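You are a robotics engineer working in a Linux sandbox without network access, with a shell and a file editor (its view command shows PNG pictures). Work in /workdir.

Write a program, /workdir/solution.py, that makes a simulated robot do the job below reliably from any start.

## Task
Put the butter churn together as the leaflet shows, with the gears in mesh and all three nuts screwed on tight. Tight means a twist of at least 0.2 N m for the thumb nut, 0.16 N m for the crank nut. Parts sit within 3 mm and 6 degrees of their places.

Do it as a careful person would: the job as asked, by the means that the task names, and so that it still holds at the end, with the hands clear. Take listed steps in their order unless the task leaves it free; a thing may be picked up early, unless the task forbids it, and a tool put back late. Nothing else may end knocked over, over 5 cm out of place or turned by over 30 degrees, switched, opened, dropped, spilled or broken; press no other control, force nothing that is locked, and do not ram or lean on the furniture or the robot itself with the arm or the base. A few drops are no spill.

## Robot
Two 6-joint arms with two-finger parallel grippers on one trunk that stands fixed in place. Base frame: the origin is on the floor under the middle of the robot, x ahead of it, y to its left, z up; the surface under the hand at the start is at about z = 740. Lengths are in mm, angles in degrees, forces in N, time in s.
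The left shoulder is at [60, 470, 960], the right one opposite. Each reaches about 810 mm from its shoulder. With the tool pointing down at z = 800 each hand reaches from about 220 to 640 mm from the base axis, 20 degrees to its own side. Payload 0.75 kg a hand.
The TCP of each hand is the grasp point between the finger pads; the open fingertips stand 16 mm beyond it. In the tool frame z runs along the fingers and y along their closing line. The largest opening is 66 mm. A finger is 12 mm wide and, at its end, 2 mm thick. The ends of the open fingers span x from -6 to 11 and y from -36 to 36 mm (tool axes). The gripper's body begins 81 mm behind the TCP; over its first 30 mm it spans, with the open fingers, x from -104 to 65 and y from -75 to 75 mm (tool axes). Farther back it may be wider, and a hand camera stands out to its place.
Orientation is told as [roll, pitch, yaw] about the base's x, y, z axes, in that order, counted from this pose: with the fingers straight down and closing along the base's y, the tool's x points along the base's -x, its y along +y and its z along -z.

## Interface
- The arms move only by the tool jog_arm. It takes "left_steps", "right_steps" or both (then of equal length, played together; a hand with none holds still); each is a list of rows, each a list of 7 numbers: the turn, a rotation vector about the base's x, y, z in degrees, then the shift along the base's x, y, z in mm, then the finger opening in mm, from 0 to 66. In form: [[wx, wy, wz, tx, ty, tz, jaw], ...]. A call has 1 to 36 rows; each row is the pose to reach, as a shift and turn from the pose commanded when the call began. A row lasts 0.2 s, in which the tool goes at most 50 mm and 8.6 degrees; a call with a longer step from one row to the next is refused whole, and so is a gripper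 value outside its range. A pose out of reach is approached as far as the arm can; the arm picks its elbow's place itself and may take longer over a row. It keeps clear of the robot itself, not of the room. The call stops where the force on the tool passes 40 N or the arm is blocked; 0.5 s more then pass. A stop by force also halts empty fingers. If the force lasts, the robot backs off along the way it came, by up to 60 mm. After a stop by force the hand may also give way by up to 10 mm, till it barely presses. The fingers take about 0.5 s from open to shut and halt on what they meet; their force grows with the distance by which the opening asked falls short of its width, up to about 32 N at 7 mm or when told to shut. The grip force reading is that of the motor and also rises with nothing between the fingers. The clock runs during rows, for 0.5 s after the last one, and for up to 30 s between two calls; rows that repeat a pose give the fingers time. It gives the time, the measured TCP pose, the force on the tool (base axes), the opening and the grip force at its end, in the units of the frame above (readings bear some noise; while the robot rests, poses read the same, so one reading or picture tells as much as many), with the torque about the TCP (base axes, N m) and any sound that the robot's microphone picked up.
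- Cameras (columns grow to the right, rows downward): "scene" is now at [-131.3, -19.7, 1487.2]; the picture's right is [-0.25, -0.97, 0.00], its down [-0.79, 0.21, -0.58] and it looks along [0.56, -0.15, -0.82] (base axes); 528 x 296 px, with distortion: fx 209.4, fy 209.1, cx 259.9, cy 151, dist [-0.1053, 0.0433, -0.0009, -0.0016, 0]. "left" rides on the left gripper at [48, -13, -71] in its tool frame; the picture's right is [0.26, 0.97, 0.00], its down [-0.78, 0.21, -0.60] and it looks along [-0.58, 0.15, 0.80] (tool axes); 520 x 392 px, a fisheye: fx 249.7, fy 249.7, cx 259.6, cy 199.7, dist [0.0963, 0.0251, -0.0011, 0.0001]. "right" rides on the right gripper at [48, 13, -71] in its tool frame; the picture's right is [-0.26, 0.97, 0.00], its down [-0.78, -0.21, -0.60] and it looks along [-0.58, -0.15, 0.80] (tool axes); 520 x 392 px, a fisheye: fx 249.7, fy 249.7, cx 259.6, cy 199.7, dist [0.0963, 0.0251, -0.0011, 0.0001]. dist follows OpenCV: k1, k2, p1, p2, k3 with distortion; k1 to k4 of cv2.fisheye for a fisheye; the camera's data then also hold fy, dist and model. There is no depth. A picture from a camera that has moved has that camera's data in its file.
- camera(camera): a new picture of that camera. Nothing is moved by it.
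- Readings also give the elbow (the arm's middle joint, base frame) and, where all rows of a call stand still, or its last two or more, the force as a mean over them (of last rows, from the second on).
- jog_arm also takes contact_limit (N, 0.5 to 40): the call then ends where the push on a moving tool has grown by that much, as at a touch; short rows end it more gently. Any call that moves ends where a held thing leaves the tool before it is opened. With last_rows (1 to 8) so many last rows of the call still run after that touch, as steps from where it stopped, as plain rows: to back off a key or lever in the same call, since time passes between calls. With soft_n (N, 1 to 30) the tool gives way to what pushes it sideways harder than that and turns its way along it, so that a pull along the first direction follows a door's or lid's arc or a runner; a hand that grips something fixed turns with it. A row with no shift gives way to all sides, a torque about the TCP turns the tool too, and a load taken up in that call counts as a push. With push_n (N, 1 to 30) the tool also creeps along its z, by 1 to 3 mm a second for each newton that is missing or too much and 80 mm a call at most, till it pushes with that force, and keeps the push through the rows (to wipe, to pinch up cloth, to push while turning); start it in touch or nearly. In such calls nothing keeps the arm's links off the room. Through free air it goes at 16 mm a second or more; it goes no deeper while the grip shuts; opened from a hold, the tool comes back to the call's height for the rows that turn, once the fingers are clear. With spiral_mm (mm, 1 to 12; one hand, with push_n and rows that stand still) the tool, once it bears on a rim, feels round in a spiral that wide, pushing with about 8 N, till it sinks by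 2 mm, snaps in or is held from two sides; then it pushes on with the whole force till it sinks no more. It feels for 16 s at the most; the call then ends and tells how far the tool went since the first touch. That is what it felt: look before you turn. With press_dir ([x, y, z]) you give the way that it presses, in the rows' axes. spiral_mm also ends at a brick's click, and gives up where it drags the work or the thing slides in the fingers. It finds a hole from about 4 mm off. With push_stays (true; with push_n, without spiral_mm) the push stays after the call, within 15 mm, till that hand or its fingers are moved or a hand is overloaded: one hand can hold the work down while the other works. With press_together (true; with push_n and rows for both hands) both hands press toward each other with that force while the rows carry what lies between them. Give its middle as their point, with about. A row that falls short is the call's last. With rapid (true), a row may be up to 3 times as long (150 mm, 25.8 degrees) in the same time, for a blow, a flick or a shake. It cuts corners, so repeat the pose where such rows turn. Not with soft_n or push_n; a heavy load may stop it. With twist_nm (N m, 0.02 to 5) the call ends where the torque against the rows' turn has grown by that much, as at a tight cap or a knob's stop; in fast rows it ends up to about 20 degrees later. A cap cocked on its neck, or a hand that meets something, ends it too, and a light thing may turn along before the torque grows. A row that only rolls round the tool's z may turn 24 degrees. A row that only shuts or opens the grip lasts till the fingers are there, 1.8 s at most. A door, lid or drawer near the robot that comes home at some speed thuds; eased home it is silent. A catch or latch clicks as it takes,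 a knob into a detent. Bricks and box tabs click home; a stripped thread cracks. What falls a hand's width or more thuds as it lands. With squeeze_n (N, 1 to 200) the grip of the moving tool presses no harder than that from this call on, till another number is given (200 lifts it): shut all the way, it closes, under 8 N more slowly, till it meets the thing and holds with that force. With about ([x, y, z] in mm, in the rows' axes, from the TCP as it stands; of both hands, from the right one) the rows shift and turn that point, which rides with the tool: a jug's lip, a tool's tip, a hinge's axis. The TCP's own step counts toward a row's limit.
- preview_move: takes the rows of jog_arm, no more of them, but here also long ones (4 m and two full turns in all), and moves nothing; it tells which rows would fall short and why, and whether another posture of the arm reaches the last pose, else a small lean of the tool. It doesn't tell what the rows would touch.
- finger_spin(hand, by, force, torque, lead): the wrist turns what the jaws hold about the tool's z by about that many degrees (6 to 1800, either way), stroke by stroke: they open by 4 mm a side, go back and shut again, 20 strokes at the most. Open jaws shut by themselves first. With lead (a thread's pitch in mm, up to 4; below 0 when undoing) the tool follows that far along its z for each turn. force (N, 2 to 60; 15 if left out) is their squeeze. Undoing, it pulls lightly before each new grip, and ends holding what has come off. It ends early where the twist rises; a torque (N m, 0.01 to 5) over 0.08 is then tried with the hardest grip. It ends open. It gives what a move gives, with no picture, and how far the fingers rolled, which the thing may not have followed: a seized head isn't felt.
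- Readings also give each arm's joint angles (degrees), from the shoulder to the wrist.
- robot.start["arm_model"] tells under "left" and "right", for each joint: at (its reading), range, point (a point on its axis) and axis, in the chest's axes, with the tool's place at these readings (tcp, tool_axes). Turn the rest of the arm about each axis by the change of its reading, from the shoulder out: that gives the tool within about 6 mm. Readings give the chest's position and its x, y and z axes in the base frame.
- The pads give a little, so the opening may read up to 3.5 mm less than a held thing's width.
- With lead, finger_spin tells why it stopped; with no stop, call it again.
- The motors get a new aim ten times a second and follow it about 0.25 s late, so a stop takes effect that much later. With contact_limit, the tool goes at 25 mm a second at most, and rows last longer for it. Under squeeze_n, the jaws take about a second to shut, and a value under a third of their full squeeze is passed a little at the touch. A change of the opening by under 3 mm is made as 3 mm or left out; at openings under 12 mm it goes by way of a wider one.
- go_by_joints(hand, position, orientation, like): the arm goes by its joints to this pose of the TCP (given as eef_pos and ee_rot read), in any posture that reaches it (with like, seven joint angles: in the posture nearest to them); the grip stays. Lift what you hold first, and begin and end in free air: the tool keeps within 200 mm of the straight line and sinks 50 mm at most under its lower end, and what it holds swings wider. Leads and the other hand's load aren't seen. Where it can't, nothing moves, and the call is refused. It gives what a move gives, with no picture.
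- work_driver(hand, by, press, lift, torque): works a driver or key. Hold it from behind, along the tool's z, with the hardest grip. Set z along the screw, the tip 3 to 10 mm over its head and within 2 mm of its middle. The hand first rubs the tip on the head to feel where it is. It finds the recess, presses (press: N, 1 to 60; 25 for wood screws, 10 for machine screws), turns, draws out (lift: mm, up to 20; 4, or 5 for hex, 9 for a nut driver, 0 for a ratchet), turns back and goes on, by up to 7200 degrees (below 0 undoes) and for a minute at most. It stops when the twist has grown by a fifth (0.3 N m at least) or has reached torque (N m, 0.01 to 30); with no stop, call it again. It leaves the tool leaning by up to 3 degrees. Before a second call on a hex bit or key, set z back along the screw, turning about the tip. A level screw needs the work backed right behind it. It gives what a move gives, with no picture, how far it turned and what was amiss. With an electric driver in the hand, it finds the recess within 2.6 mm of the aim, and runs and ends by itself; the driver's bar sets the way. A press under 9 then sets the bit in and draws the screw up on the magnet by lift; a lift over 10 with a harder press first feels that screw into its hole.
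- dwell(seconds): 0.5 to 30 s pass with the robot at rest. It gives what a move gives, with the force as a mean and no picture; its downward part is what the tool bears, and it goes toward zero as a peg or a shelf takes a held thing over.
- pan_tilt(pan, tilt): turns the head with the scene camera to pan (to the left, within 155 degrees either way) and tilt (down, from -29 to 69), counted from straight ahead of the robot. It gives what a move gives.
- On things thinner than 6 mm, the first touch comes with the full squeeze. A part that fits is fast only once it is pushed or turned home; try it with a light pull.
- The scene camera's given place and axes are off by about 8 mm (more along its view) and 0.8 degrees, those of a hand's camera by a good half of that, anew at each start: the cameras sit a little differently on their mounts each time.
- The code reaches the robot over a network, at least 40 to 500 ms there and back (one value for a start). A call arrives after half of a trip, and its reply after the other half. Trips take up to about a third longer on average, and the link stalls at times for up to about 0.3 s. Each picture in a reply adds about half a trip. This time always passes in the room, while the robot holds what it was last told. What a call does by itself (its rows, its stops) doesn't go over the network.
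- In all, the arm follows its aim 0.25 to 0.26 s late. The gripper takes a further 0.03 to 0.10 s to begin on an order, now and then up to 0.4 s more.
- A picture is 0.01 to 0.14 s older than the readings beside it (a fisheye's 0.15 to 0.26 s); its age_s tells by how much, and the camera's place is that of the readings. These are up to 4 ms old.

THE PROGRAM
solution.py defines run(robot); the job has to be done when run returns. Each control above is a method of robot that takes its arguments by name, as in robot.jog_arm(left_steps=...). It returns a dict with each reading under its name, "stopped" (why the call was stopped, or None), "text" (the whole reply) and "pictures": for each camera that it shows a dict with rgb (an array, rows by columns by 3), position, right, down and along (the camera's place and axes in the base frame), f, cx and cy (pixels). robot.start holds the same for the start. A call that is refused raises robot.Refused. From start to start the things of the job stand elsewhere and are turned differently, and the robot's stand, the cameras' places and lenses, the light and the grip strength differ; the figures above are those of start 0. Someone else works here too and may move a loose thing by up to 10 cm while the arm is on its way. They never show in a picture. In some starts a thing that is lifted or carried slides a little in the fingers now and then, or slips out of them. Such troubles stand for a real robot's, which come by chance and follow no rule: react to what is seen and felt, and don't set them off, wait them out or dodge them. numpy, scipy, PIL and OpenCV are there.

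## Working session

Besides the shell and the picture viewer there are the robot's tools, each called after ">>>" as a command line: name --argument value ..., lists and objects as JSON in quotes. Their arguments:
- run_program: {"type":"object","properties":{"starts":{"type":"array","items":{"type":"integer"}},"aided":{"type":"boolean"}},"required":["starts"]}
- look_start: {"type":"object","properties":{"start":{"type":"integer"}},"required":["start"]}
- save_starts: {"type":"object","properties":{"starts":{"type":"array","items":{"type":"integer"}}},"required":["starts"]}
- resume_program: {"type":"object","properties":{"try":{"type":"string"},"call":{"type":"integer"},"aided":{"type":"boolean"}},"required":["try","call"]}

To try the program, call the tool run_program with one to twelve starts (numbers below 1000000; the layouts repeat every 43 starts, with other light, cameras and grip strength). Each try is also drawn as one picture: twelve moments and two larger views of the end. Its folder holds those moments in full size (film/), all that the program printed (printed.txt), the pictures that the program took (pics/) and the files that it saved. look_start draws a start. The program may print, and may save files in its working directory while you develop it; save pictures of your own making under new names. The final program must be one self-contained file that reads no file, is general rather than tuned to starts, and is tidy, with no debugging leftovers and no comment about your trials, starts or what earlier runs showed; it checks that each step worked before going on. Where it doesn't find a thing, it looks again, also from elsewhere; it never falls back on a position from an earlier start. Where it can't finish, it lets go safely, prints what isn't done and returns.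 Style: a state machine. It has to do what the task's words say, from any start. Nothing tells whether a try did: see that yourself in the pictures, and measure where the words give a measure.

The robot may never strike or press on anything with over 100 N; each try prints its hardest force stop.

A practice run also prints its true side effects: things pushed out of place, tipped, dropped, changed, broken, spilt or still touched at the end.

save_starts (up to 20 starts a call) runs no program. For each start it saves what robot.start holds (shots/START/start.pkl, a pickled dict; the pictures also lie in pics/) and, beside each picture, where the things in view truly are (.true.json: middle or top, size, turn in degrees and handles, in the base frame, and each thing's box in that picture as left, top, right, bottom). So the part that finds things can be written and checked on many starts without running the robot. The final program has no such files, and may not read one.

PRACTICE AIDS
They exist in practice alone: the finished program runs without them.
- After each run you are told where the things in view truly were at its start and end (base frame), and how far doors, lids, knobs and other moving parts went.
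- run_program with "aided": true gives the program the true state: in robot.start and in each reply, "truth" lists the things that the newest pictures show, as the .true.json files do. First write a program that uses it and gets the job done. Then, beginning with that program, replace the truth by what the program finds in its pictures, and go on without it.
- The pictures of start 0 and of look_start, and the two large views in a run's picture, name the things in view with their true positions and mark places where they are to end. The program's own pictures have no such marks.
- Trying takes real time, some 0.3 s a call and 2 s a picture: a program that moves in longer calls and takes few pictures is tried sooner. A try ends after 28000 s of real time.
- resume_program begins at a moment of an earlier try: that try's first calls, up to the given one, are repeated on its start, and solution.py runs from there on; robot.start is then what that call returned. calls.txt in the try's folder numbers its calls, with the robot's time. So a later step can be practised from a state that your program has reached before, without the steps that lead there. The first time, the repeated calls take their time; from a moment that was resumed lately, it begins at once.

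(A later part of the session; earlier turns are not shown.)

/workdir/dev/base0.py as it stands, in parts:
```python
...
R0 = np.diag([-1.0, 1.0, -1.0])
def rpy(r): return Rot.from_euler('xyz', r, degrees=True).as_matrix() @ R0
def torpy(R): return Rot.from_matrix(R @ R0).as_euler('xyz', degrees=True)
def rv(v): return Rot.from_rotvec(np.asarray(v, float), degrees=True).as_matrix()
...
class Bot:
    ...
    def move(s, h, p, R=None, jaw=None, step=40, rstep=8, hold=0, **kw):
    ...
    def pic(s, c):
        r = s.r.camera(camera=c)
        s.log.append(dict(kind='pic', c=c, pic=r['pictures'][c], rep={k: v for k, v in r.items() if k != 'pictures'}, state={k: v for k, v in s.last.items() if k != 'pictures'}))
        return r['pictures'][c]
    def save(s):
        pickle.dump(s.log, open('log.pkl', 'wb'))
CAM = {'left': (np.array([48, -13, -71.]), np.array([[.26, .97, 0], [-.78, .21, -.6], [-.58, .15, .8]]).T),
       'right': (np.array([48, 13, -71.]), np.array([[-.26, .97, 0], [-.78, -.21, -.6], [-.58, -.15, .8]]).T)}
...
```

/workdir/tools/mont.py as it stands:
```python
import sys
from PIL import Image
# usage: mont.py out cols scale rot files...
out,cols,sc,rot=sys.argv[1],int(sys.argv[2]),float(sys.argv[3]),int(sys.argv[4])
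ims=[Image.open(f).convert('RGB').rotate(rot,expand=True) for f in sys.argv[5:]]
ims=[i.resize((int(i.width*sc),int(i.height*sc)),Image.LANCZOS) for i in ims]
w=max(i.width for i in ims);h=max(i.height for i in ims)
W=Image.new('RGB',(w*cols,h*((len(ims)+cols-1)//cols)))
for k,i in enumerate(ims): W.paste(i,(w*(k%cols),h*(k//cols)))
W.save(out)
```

View /workdir/pics/m.png

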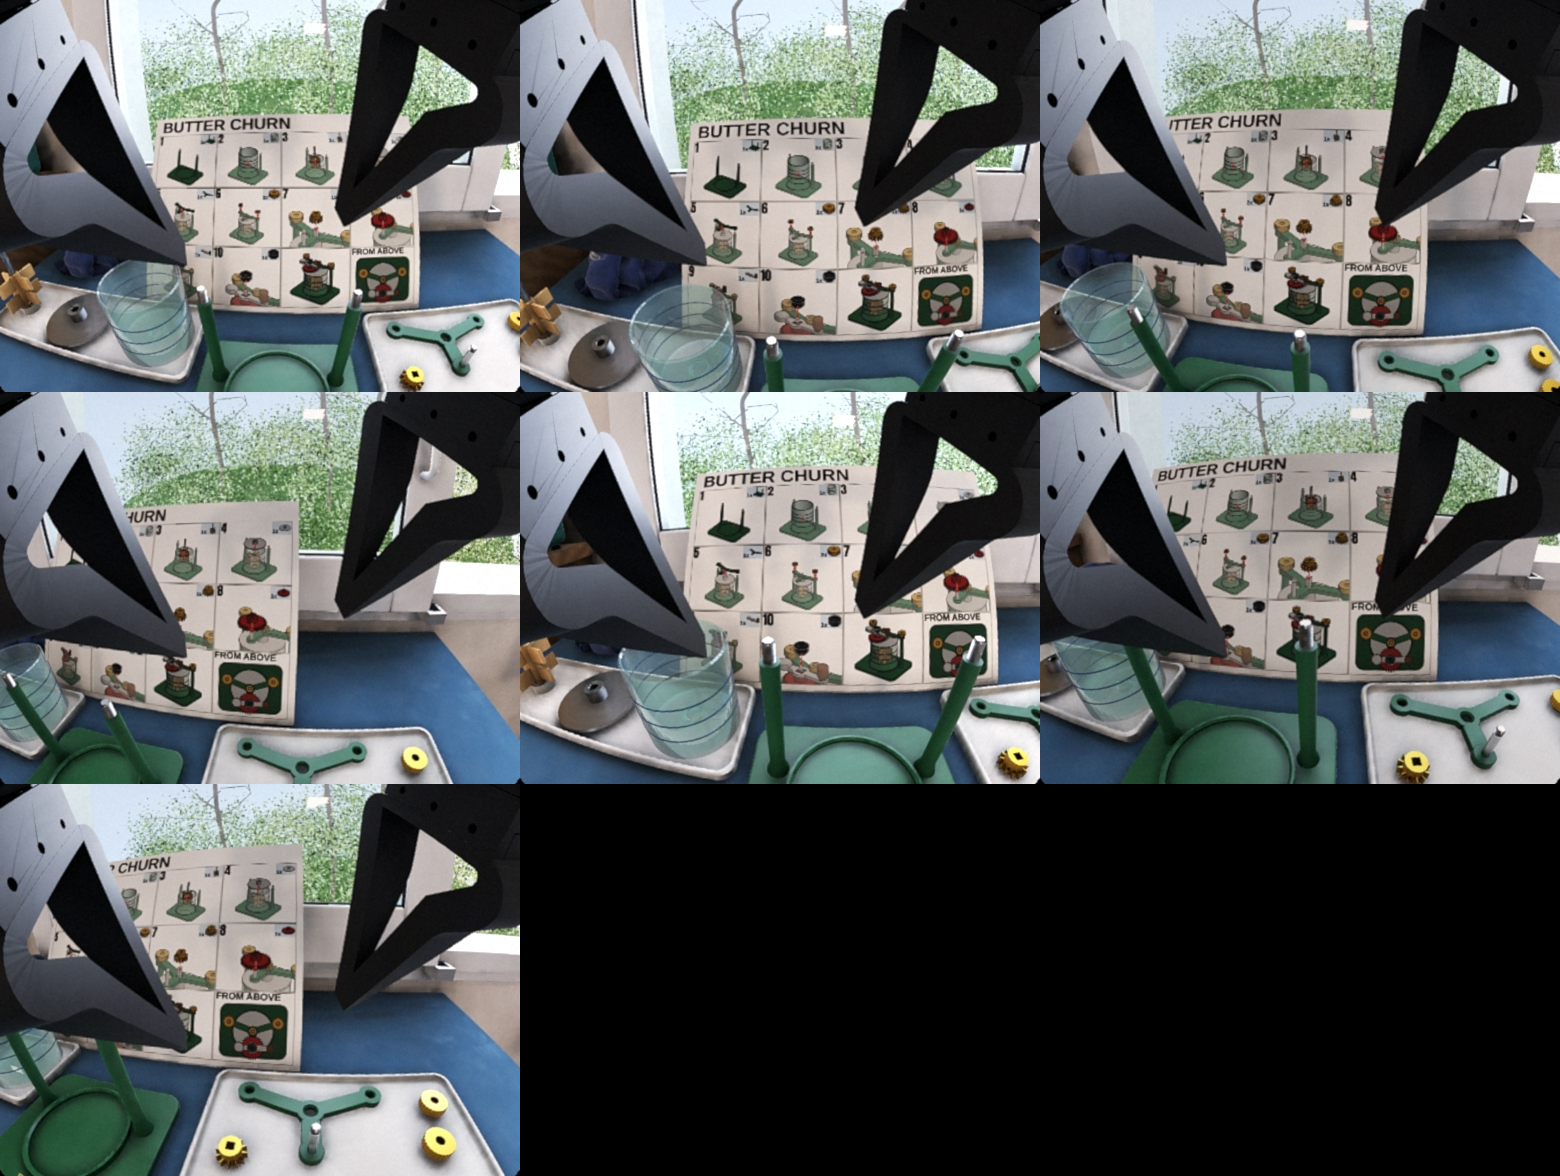

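```bash
cd /workdir; python3 - <<'E'
import pickle
L=pickle.load(open('runs/003_start0/log.pkl','rb'))
for e in L[:6]:
    if e['kind']=='move':
        print(e['cmd'][0], e['rep'][e['h']+'_eef_pos'], [l for l in e['rep']['text'].split('\n') if not l.startswith(('left_','right_','chest','head','time'))], e['rep']['stopped'])
    else: print(e['rep'].keys(), e['rep']['text'][:300])
from PIL import Image
im=Image.open('runs/003_start0/pics/007_right.png').rotate(180).crop((150,110,470,345)); im.resize((im.width*5,im.height*5),Image.BICUBIC).save('pics/m.png')
E
```

```text
[ 350.  330. 1000.] [353.5, 328.1, 1004.2] ["left joints allow a turn about the tool's z of: [200.0, -150.0]"] None
[ 400. -200. 1030.] [399.2, -200.8, 1026.5] ["right joints allow a turn about the tool's z of: [130.0, -210.0]"] None
[ 480.  -60. 1000.] [477.8, -63.8, 991.1] ["right joints allow a turn about the tool's z of: [130.0, -220.0]"] None
dict_keys(['stopped', 'text', 'taken', 'truth']) taken
[ 600.   60. 1000.] [524.4, -14.5, 990.9] ['right hand out of reach, approached as far as the arm can: row 2 (row 2: the arm is stretched; short by 5.0 mm and 0.0 degrees)', "right joints allow a turn about the tool's z of: [140.0, -210.0]"] None
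dict_keys(['stopped', 'text', 'taken', 'truth']) taken
```

View /workdir/pics/m.png

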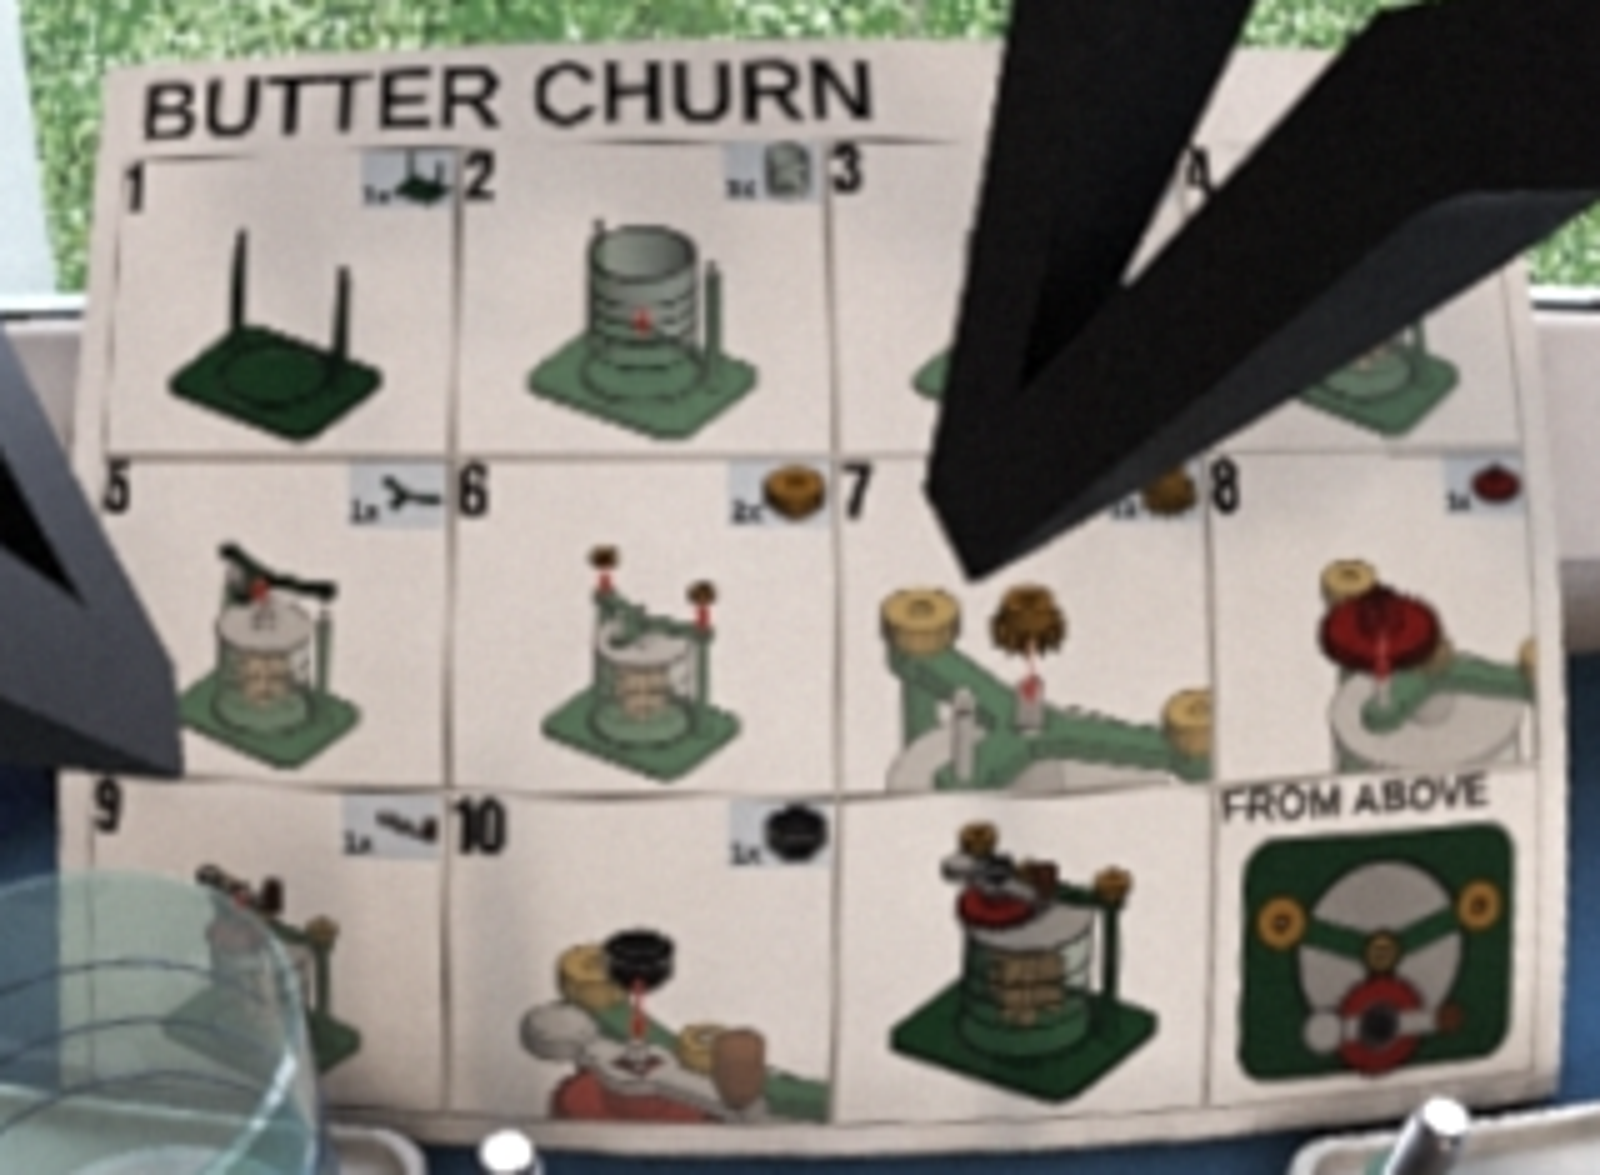

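```bash
cd /workdir; cat >> dev/base0.py <<'E'
def extra(r):
    return [l for l in r['text'].split('\n') if not l.startswith(('left_','right_','chest','head','time','left joints','right joints'))]
SH = {'left': np.array([60, 470, 960.]), 'right': np.array([60, -470, 960.])}
def lean(h, p, tilt, roll=0):
    """tool leaning outward from the shoulder by tilt, rolled about its own axis"""
    d = np.array(p) - SH[h]; az = np.degrees(np.arctan2(d[1], d[0]))
    return rv([0, 0, az]) @ rv([0, -tilt, 0]) @ rv([0, 0, roll]) @ R0
def reach(h, p, R):
    return np.linalg.norm(np.array(p) - 200 * R[:, 2] - SH[h])
def look(h, target, dist, tilt, roll=0, px=(0, -0.25)):
    """pose so that target lies dist in front of the camera, at normalized picture place px"""
    c, A = CAM[h]
    v = c + A @ (np.array([px[0], px[1], 1.0]) / np.linalg.norm([px[0], px[1], 1.0])) * dist
    p = np.array(target, float)
    for _ in range(5):
        R = lean(h, p, tilt, roll); p = np.array(target) - R @ v
    return p, R
E
cat > dev/e2.py <<'E'
def run(robot):
    b = Bot(robot)
    T = {t['name']: t for t in robot.start['truth']}
    b.move('left', [350, 330, 1000], rpy([0, 0, 0]))
    print(robot.preview_move(right_steps=[[0,0,0,0,0,0,66]])['text'])
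    print(robot.preview_move(right_steps=[[0,0,0,300,300,0,66]]))
    def view(h, tgt, dist, tilt, roll, via=None):
        p, R = look(h, tgt, dist, tilt, roll)
        if reach(h, p, R) > 598: print('skip', tgt, reach(h, p, R)); return
        r = b.move(h, p, R, hold=2)
        print(np.round(p), r[h+'_eef_pos'], np.round(torpy(R),1), r[h+'_ee_rot'], r[h+'_ft_force'], extra(r))
        b.pic(h)
    h = 'right'
    b.move(h, [380, -330, 900], lean(h, [380, -330, 900], 0))
    view(h, [263, -429, 745], 135, 0, 0)
    view(h, [263, -429, 745], 135, 0, 70)
    view(h, [445, -313, 755], 125, 0, 0)
    view(h, [456, -228, 755], 130, -20, 0)
    view(h, [456, -228, 755], 130, 20, 0)
    view(h, [538, -212, 755], 130, 0, 0)
    view(h, [570, -280, 750], 170, -10, -20)
    view(h, [570, -280, 750], 160, 20, -20)
    view(h, [570, -400, 753], 130, 0, 0)
    view(h, [540, -310, 746], 260, -10, -20)
    b.move(h, [420, -200, 950], lean(h, [420, -200, 950], 0))
    view(h, [523, -60, 750], 290, 0, -30)
    view(h, [543, -130, 880], 130, 20, 0)
    b.move(h, [380, -200, 950], lean(h, [420, -200, 950], 0))
    view(h, [523, -60, 800], 220, 25, -20)
    b.move(h, [330, -330, 950], lean(h, [330, -330, 950], 0))
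    h = 'left'
    view(h, [589, 348, 820], 190, 0, 0)
    view(h, [589, 348, 870], 130, 10, 0)
    b.move(h, [450, 330, 950], lean(h, [450, 330, 950], 0))
    view(h, [589, 348, 790], 170, 25, 0)
    view(h, [589, 234, 760], 160, 20, 20)
    view(h, [589, 234, 760], 160, 0, 20)
    b.move(h, [480, 200, 950], lean(h, [450, 330, 950], 0))
    view(h, [591, 101, 800], 210, 10, 20)
    view(h, [591, 101, 750], 240, 0, 20)
    b.save()
E
cat dev/base0.py dev/e2.py > solution.py
```

```text
(no output)
```

>>> run_program --starts '[0]' --aided true

```text
start 0: the program ran to its end; ended at 58 s after 45 calls; force stops 0; side effects: none; picture: runs/004_start0/film.png
truly, at the start (base frame, mm): churn frame middle [523.0, -60.0, 814.0], turned -90.0 degrees; churn jar middle [591.0, 101.0, 796.0], turned -90.0 degrees; churn paddle middle [589.0, 348.0, 817.0], turned -90.0 degrees; churn lid middle [589.0, 234.0, 759.0], turned -90.0 degrees; churn bridge middle [578.0, -280.0, 768.0], turned -90.0 degrees; small gear middle [538.0, -212.0, 754.0], turned -90.0 degrees; large gear middle [456.0, -228.0, 760.0], turned -90.0 degrees; crank middle [263.0, -429.0, 757.0], turned 99.0 degrees; thumb nut middle [593.0, -408.0, 753.0], turned -90.0 degrees; thumb nut middle [547.0, -394.0, 753.0], turned 178.0 degrees; crank nut middle [445.0, -313.0, 755.0], turned 26.0 degrees; enamel tray middle [518.0, -310.0, 747.0], turned -90.0 degrees; enamel tray middle [589.0, 220.0, 750.0], turned -90.0 degrees; butter churn leaflet middle [748.0, -60.0, 873.0], turned -90.0 degrees
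truly, at the end (base frame, mm): churn frame middle [523.0, -60.0, 814.0], turned -90.0 degrees; churn jar middle [591.0, 101.0, 796.0], turned -90.0 degrees; churn paddle middle [589.0, 348.0, 817.0], turned -90.0 degrees; churn lid middle [589.0, 234.0, 759.0], turned -90.0 degrees; churn bridge middle [578.0, -280.0, 768.0], turned -90.0 degrees; small gear middle [538.0, -212.0, 754.0], turned -90.0 degrees; large gear middle [456.0, -228.0, 760.0], turned -90.0 degrees; crank middle [263.0, -429.0, 757.0], turned 99.0 degrees; thumb nut middle [593.0, -408.0, 753.0], turned -90.0 degrees; thumb nut middle [547.0, -394.0, 753.0], turned 178.0 degrees; crank nut middle [445.0, -313.0, 755.0], turned 26.0 degrees; enamel tray middle [589.0, 220.0, 750.0], turned -90.0 degrees; enamel tray middle [518.0, -310.0, 747.0], turned -90.0 degrees; butter churn leaflet middle [748.0, -60.0, 873.0], turned -90.0 degrees; blue t-shirt middle [769.0, 316.0, 773.0], its own corners (two of the hem, then the upper outer ends) [[704.0, 314.0, 741.0], [758.0, 310.0, 741.0], [805.0, 218.0, 741.0], [716.0, 389.0, 741.0]], the middle of its top edge [836.0, 304.0, 742.0], 18% lying open
truly, parts that move: radio tuning knob turns from 0 (shut) to 270 (open) degrees: 0 at the start, 0 to 0 on the way, 0 at the end
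': [270.0, 245.0, 14.0], 'yaw': -90.0, 'tilt': 0, 'foot_top_z': [740.0, 754.0]}, {'name': 'enamel tray', 'centre': [589.0, 220.0, 750.0], 'size': [355.0, 118.0, 20.0], 'yaw': -90.0, 'tilt': 0, 'foot_top_z': [740.0, 760.0]}, {'name': 'coffee jug', 'centre': [627.0, 600.0, 975.0], 'size': [129.0, 90.0, 150.0], 'yaw': 0.0, 'tilt': 0, 'foot_top_z': [900.0, 1050.0], 'handles': [[684.0, 600.0, 985.0]]}, {'name': 'radio tuning knob', 'centre': [749.0, 541.0, 956.0], 'handles': [[747.0, 541.0, 956.0]], 'moves': 'turns', 'axis': [1.0, 0.0, 0.0], 'pivot': [757.0, 541.0, 956.0], 'now': 0.0, 'shut_open': [0.0, 270.0]}], 'pictures': {}}
[ 261. -430.  798.] [260.4, -429.5, 799.6] [ 0.   0.  11.4] [0.5, -0.1, 11.2] [5.9, 1.9, -2.8] []
[ 263. -431.  798.] [257.8, -431.1, 802.1] [ 0.   0.  80.8] [1.6, -0.7, 80.4] [-1.2, 0.1, -2.8] []
[ 447. -314.  799.] [441.9, -315.1, 800.1] [ 0.  0. 22.] [0.5, 0.2, 22.2] [-6.1, -3.8, 1.2] []
[ 470. -220.  801.] [468.6, -224.0, 799.1] [ 0.  20.  31.3] [0.5, 20.2, 30.6] [-9.8, -6.4, 2.1] []
[ 442. -238.  801.] [438.4, -239.2, 793.7] [  0.  -20.   31.3] [0.6, -19.2, 31.3] [4.2, 3.6, -4.5] []
[ 538. -213.  804.] [532.7, -210.1, 799.9] [ 0.   0.  28.3] [0.7, 0.3, 28.7] [-10.9, -5.4, 1.7] []
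[ 568. -272.  837.] [563.5, -274.9, 831.6] [-3.5  9.4  1. ] [-3.2, 9.6, 1.4] [-9.3, -4.5, 0.9] []
[ 534. -287.  818.] [529.7, -287.7, 807.3] [  7.1 -18.7  -0.1] [7.0, -17.5, 0.1] [7.8, 3.5, -3.6] []
[ 570. -401.  802.] [563.5, -400.9, 799.3] [0.  0.  7.7] [0.7, 0.2, 7.0] [-9.6, -2.0, 1.3] []
[ 518. -289.  919.] [514.3, -291.8, 904.6] [-3.5  9.4  1.3] [-3.8, 11.0, 1.5] [-1.0, -0.3, -4.3] []
skip [523, -60, 750] 601.5168729753456
[ 529. -140.  926.] [522.7, -140.1, 921.8] [  0.  -20.   35.1] [0.8, -19.2, 35.1] [-6.8, -4.1, -0.1] []
[ 450. -103.  907.] [447.7, -107.6, 900.3] [  9.1 -23.4  21.4] [9.1, -22.8, 21.8] [-6.3, -6.7, 1.9] []
[566. 349. 924.] [561.5, 348.6, 928.6] [  0.    0.  -13.5] [-1.2, 0.5, -13.1] [-11.3, 2.8, -2.1] []
[580. 351. 918.] [578.3, 348.5, 911.0] [  0.  -10.  -12.9] [-1.4, -8.5, -12.7] [11.9, -2.7, -1.1] []
[539. 357. 861.] [535.9, 353.3, 871.3] [  0.  -25.  -13.3] [-1.3, -25.3, -13.1] [0.9, -1.5, 2.8] []
[554. 243. 828.] [548.0, 244.7, 831.3] [ -7.1 -18.7  -3.5] [-7.9, -18.3, -3.6] [-9.1, 3.9, 0.5] []
[577. 233. 836.] [572.6, 234.3, 838.6] [ 0.   0.  -4.6] [-0.8, 0.5, -4.7] [-14.0, 6.4, -0.2] []
[543. 115. 916.] [544.0, 120.7, 917.2] [ -3.5  -9.4 -16. ] [-4.1, -8.5, -16.2] [-13.8, 10.2, -2.4] []
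skip [591, 101, 750] 626.2822711757157
```

```bash
cd /workdir; head -3 runs/004_start0/printed.txt | cut -c1-500; F=$(ls runs/004_start0/pics/*_{right,left}.png | grep -v 000_ | sort); echo $F; python3 tools/mont.py pics/m.png 3 1.2 180 $(echo "$F" | head -9); python3 tools/mont.py pics/m2.png 3 1.2 180 $(echo "$F" | tail -9)
```

```text
every row is in reach
{'stopped': None, 'text': 'right hand would fall short: row 1 (row 1: the arm is stretched; short by 241.0 mm and 0.0 degrees; no clear posture reaches the last pose from here)', 'right hand would fall short': 'row 1 (row 1: the arm is stretched; short by 241.0 mm and 0.0 degrees; no clear posture reaches the last pose from here)', 'truth': [{'name': 'churn frame', 'centre': [523.0, -60.0, 814.0], 'size': [176.0, 140.0, 149.0], 'yaw': -90.0, 'tilt': 0, 'foot_top_z': [740.0, 888.0]}, {'name': 'ch
[ 261. -430.  798.] [260.4, -429.5, 799.6] [ 0.   0.  11.4] [0.5, -0.1, 11.2] [5.9, 1.9, -2.8] []
runs/004_start0/pics/007_right.png runs/004_start0/pics/009_right.png runs/004_start0/pics/012_right.png runs/004_start0/pics/014_right.png runs/004_start0/pics/016_right.png runs/004_start0/pics/019_right.png runs/004_start0/pics/021_right.png runs/004_start0/pics/024_right.png runs/004_start0/pics/026_right.png runs/004_start0/pics/028_right.png runs/004_start0/pics/032_right.png runs/004_start0/pics/036_right.png runs/004_start0/pics/040_left.png runs/004_start0/pics/042_left.png runs/004_start0/pics/046_left.png runs/004_start0/pics/048_left.png runs/004_start0/pics/050_left.png runs/004_start0/pics/054_left.png
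```

View /workdir/pics/m.png

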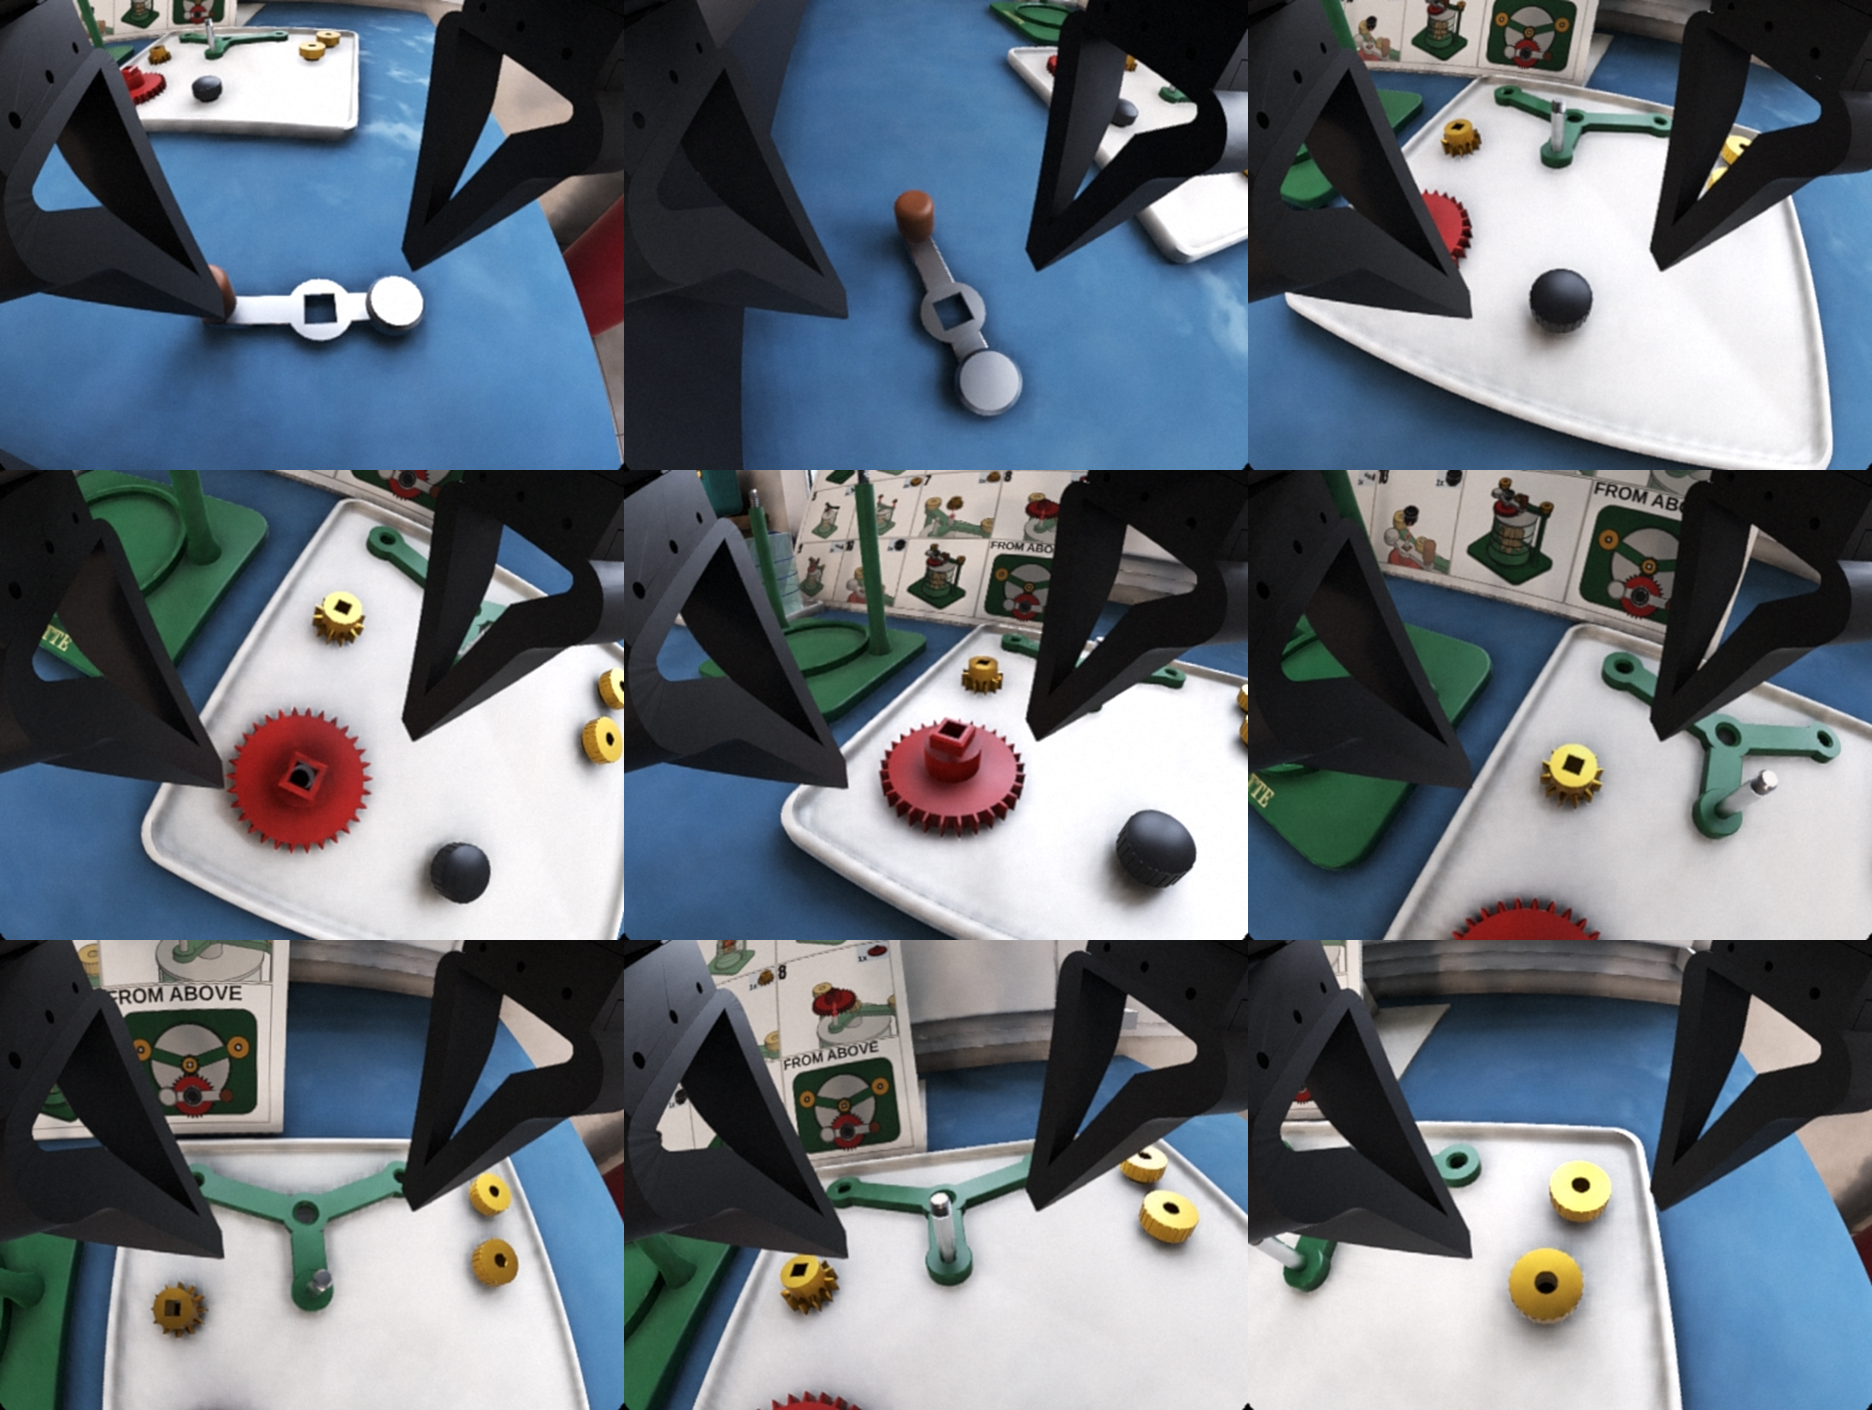

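View /workdir/pics/m2.png

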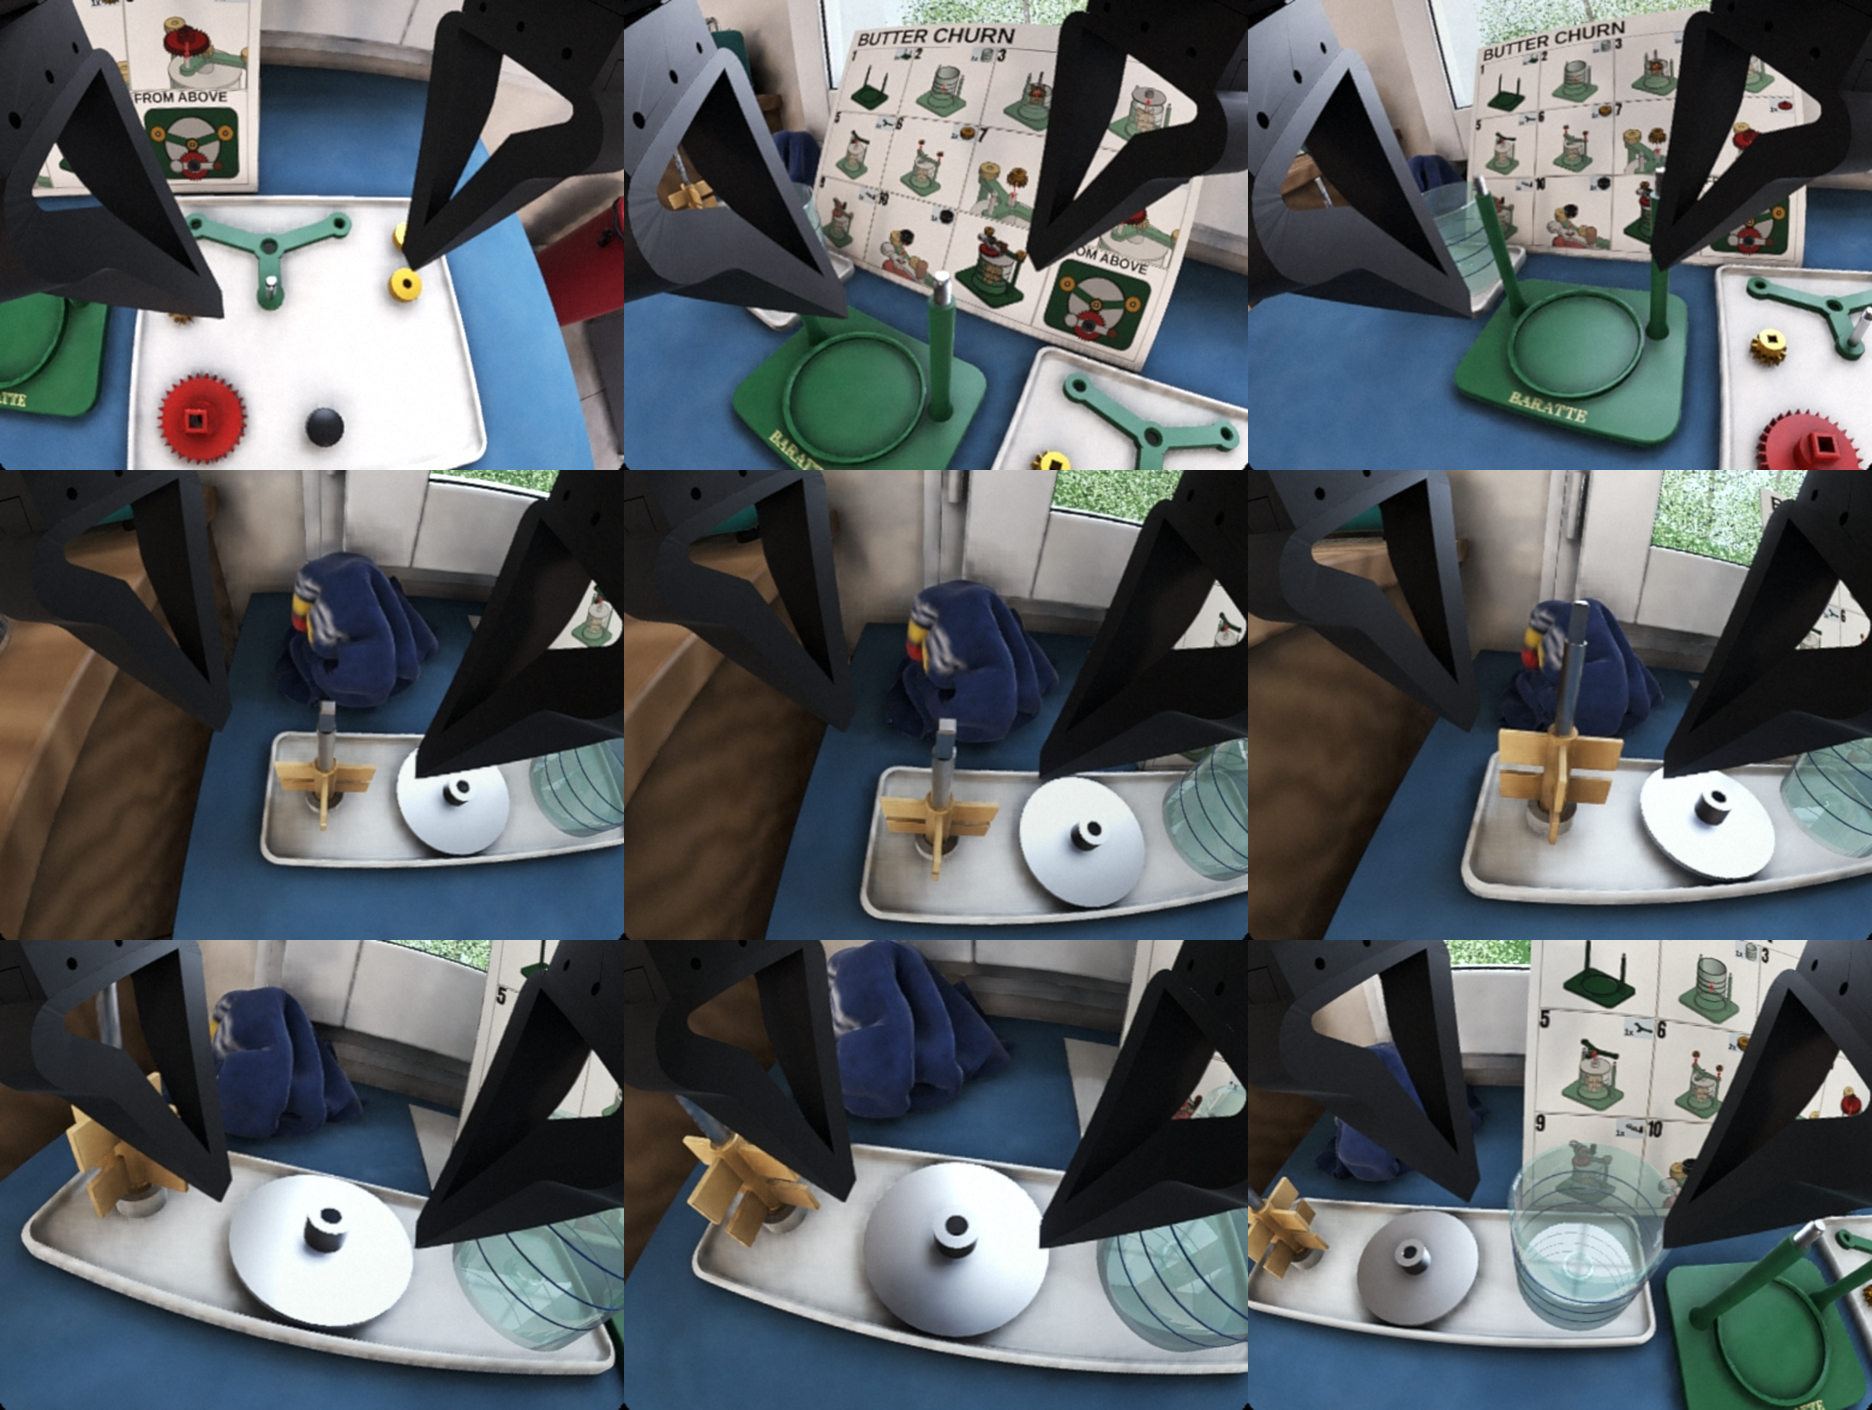

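```bash
cd /workdir; python3 - <<'E'
import json
from PIL import Image, ImageDraw
crops=[]
for s in range(20):
    for t in json.load(open(f'shots/{s}/pics/000_left.true.json'))['things']:
        if t['name']=='churn paddle':
            print(s,t['centre'],t['size'],t['tilt'],t['foot_top_z'],t['box'])
            b=t['box']; cx,cy=(b[0]+b[2])//2,(b[1]+b[3])//2
            im=Image.open(f'shots/{s}/pics/000_left.png').crop((cx-60,cy-60,cx+60,cy+60)).rotate(180).resize((360,360),Image.BICUBIC)
            ImageDraw.Draw(im).text((3,3),str(s),fill='yellow'); crops.append(im)
W=Image.new('RGB',(360*5,360*((len(crops)+4)//5)))
for k,i in enumerate(crops): W.paste(i,(360*(k%5),360*(k//5)))
W.save('pics/m.png')
E
cat > tools/crop.py <<'E'
import sys
from PIL import Image
# usage: crop.py out cols size file:cx,cy,half ...   (coordinates in the 180-degree-turned picture)
out,cols,S=sys.argv[1],int(sys.argv[2]),int(sys.argv[3])
ims=[]
for a in sys.argv[4:]:
    f,c=a.split(':'); x,y,h=map(int,c.split(','))
    ims.append(Image.open(f).convert('RGB').rotate(180).crop((x-h,y-h,x+h,y+h)).resize((S,S),Image.BICUBIC))
W=Image.new('RGB',(S*cols,S*((len(ims)+cols-1)//cols)))
for k,i in enumerate(ims): W.paste(i,(S*(k%cols),S*(k//cols)))
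W.save(out)
E
P=runs/004_start0/pics; python3 tools/crop.py pics/m2.png 4 450 $P/016_right.png:275,255,70 $P/016_right.png:298,172,30 $P/019_right.png:270,255,40 $P/024_right.png:265,250,55 $P/046_left.png:262,210,115 $P/054_left.png:285,250,85 $P/009_right.png:280,255,105 $P/016_right.png:443,315,45
```

```text
0 [589.0, 348.0, 817.0] [68.0, 68.0, 141.0] 0 [746.0, 887.0] [372, 256, 415, 327]Traceback (most recent call last):
  File "<stdin>", line 7, in <module>
KeyError: 'box'
```

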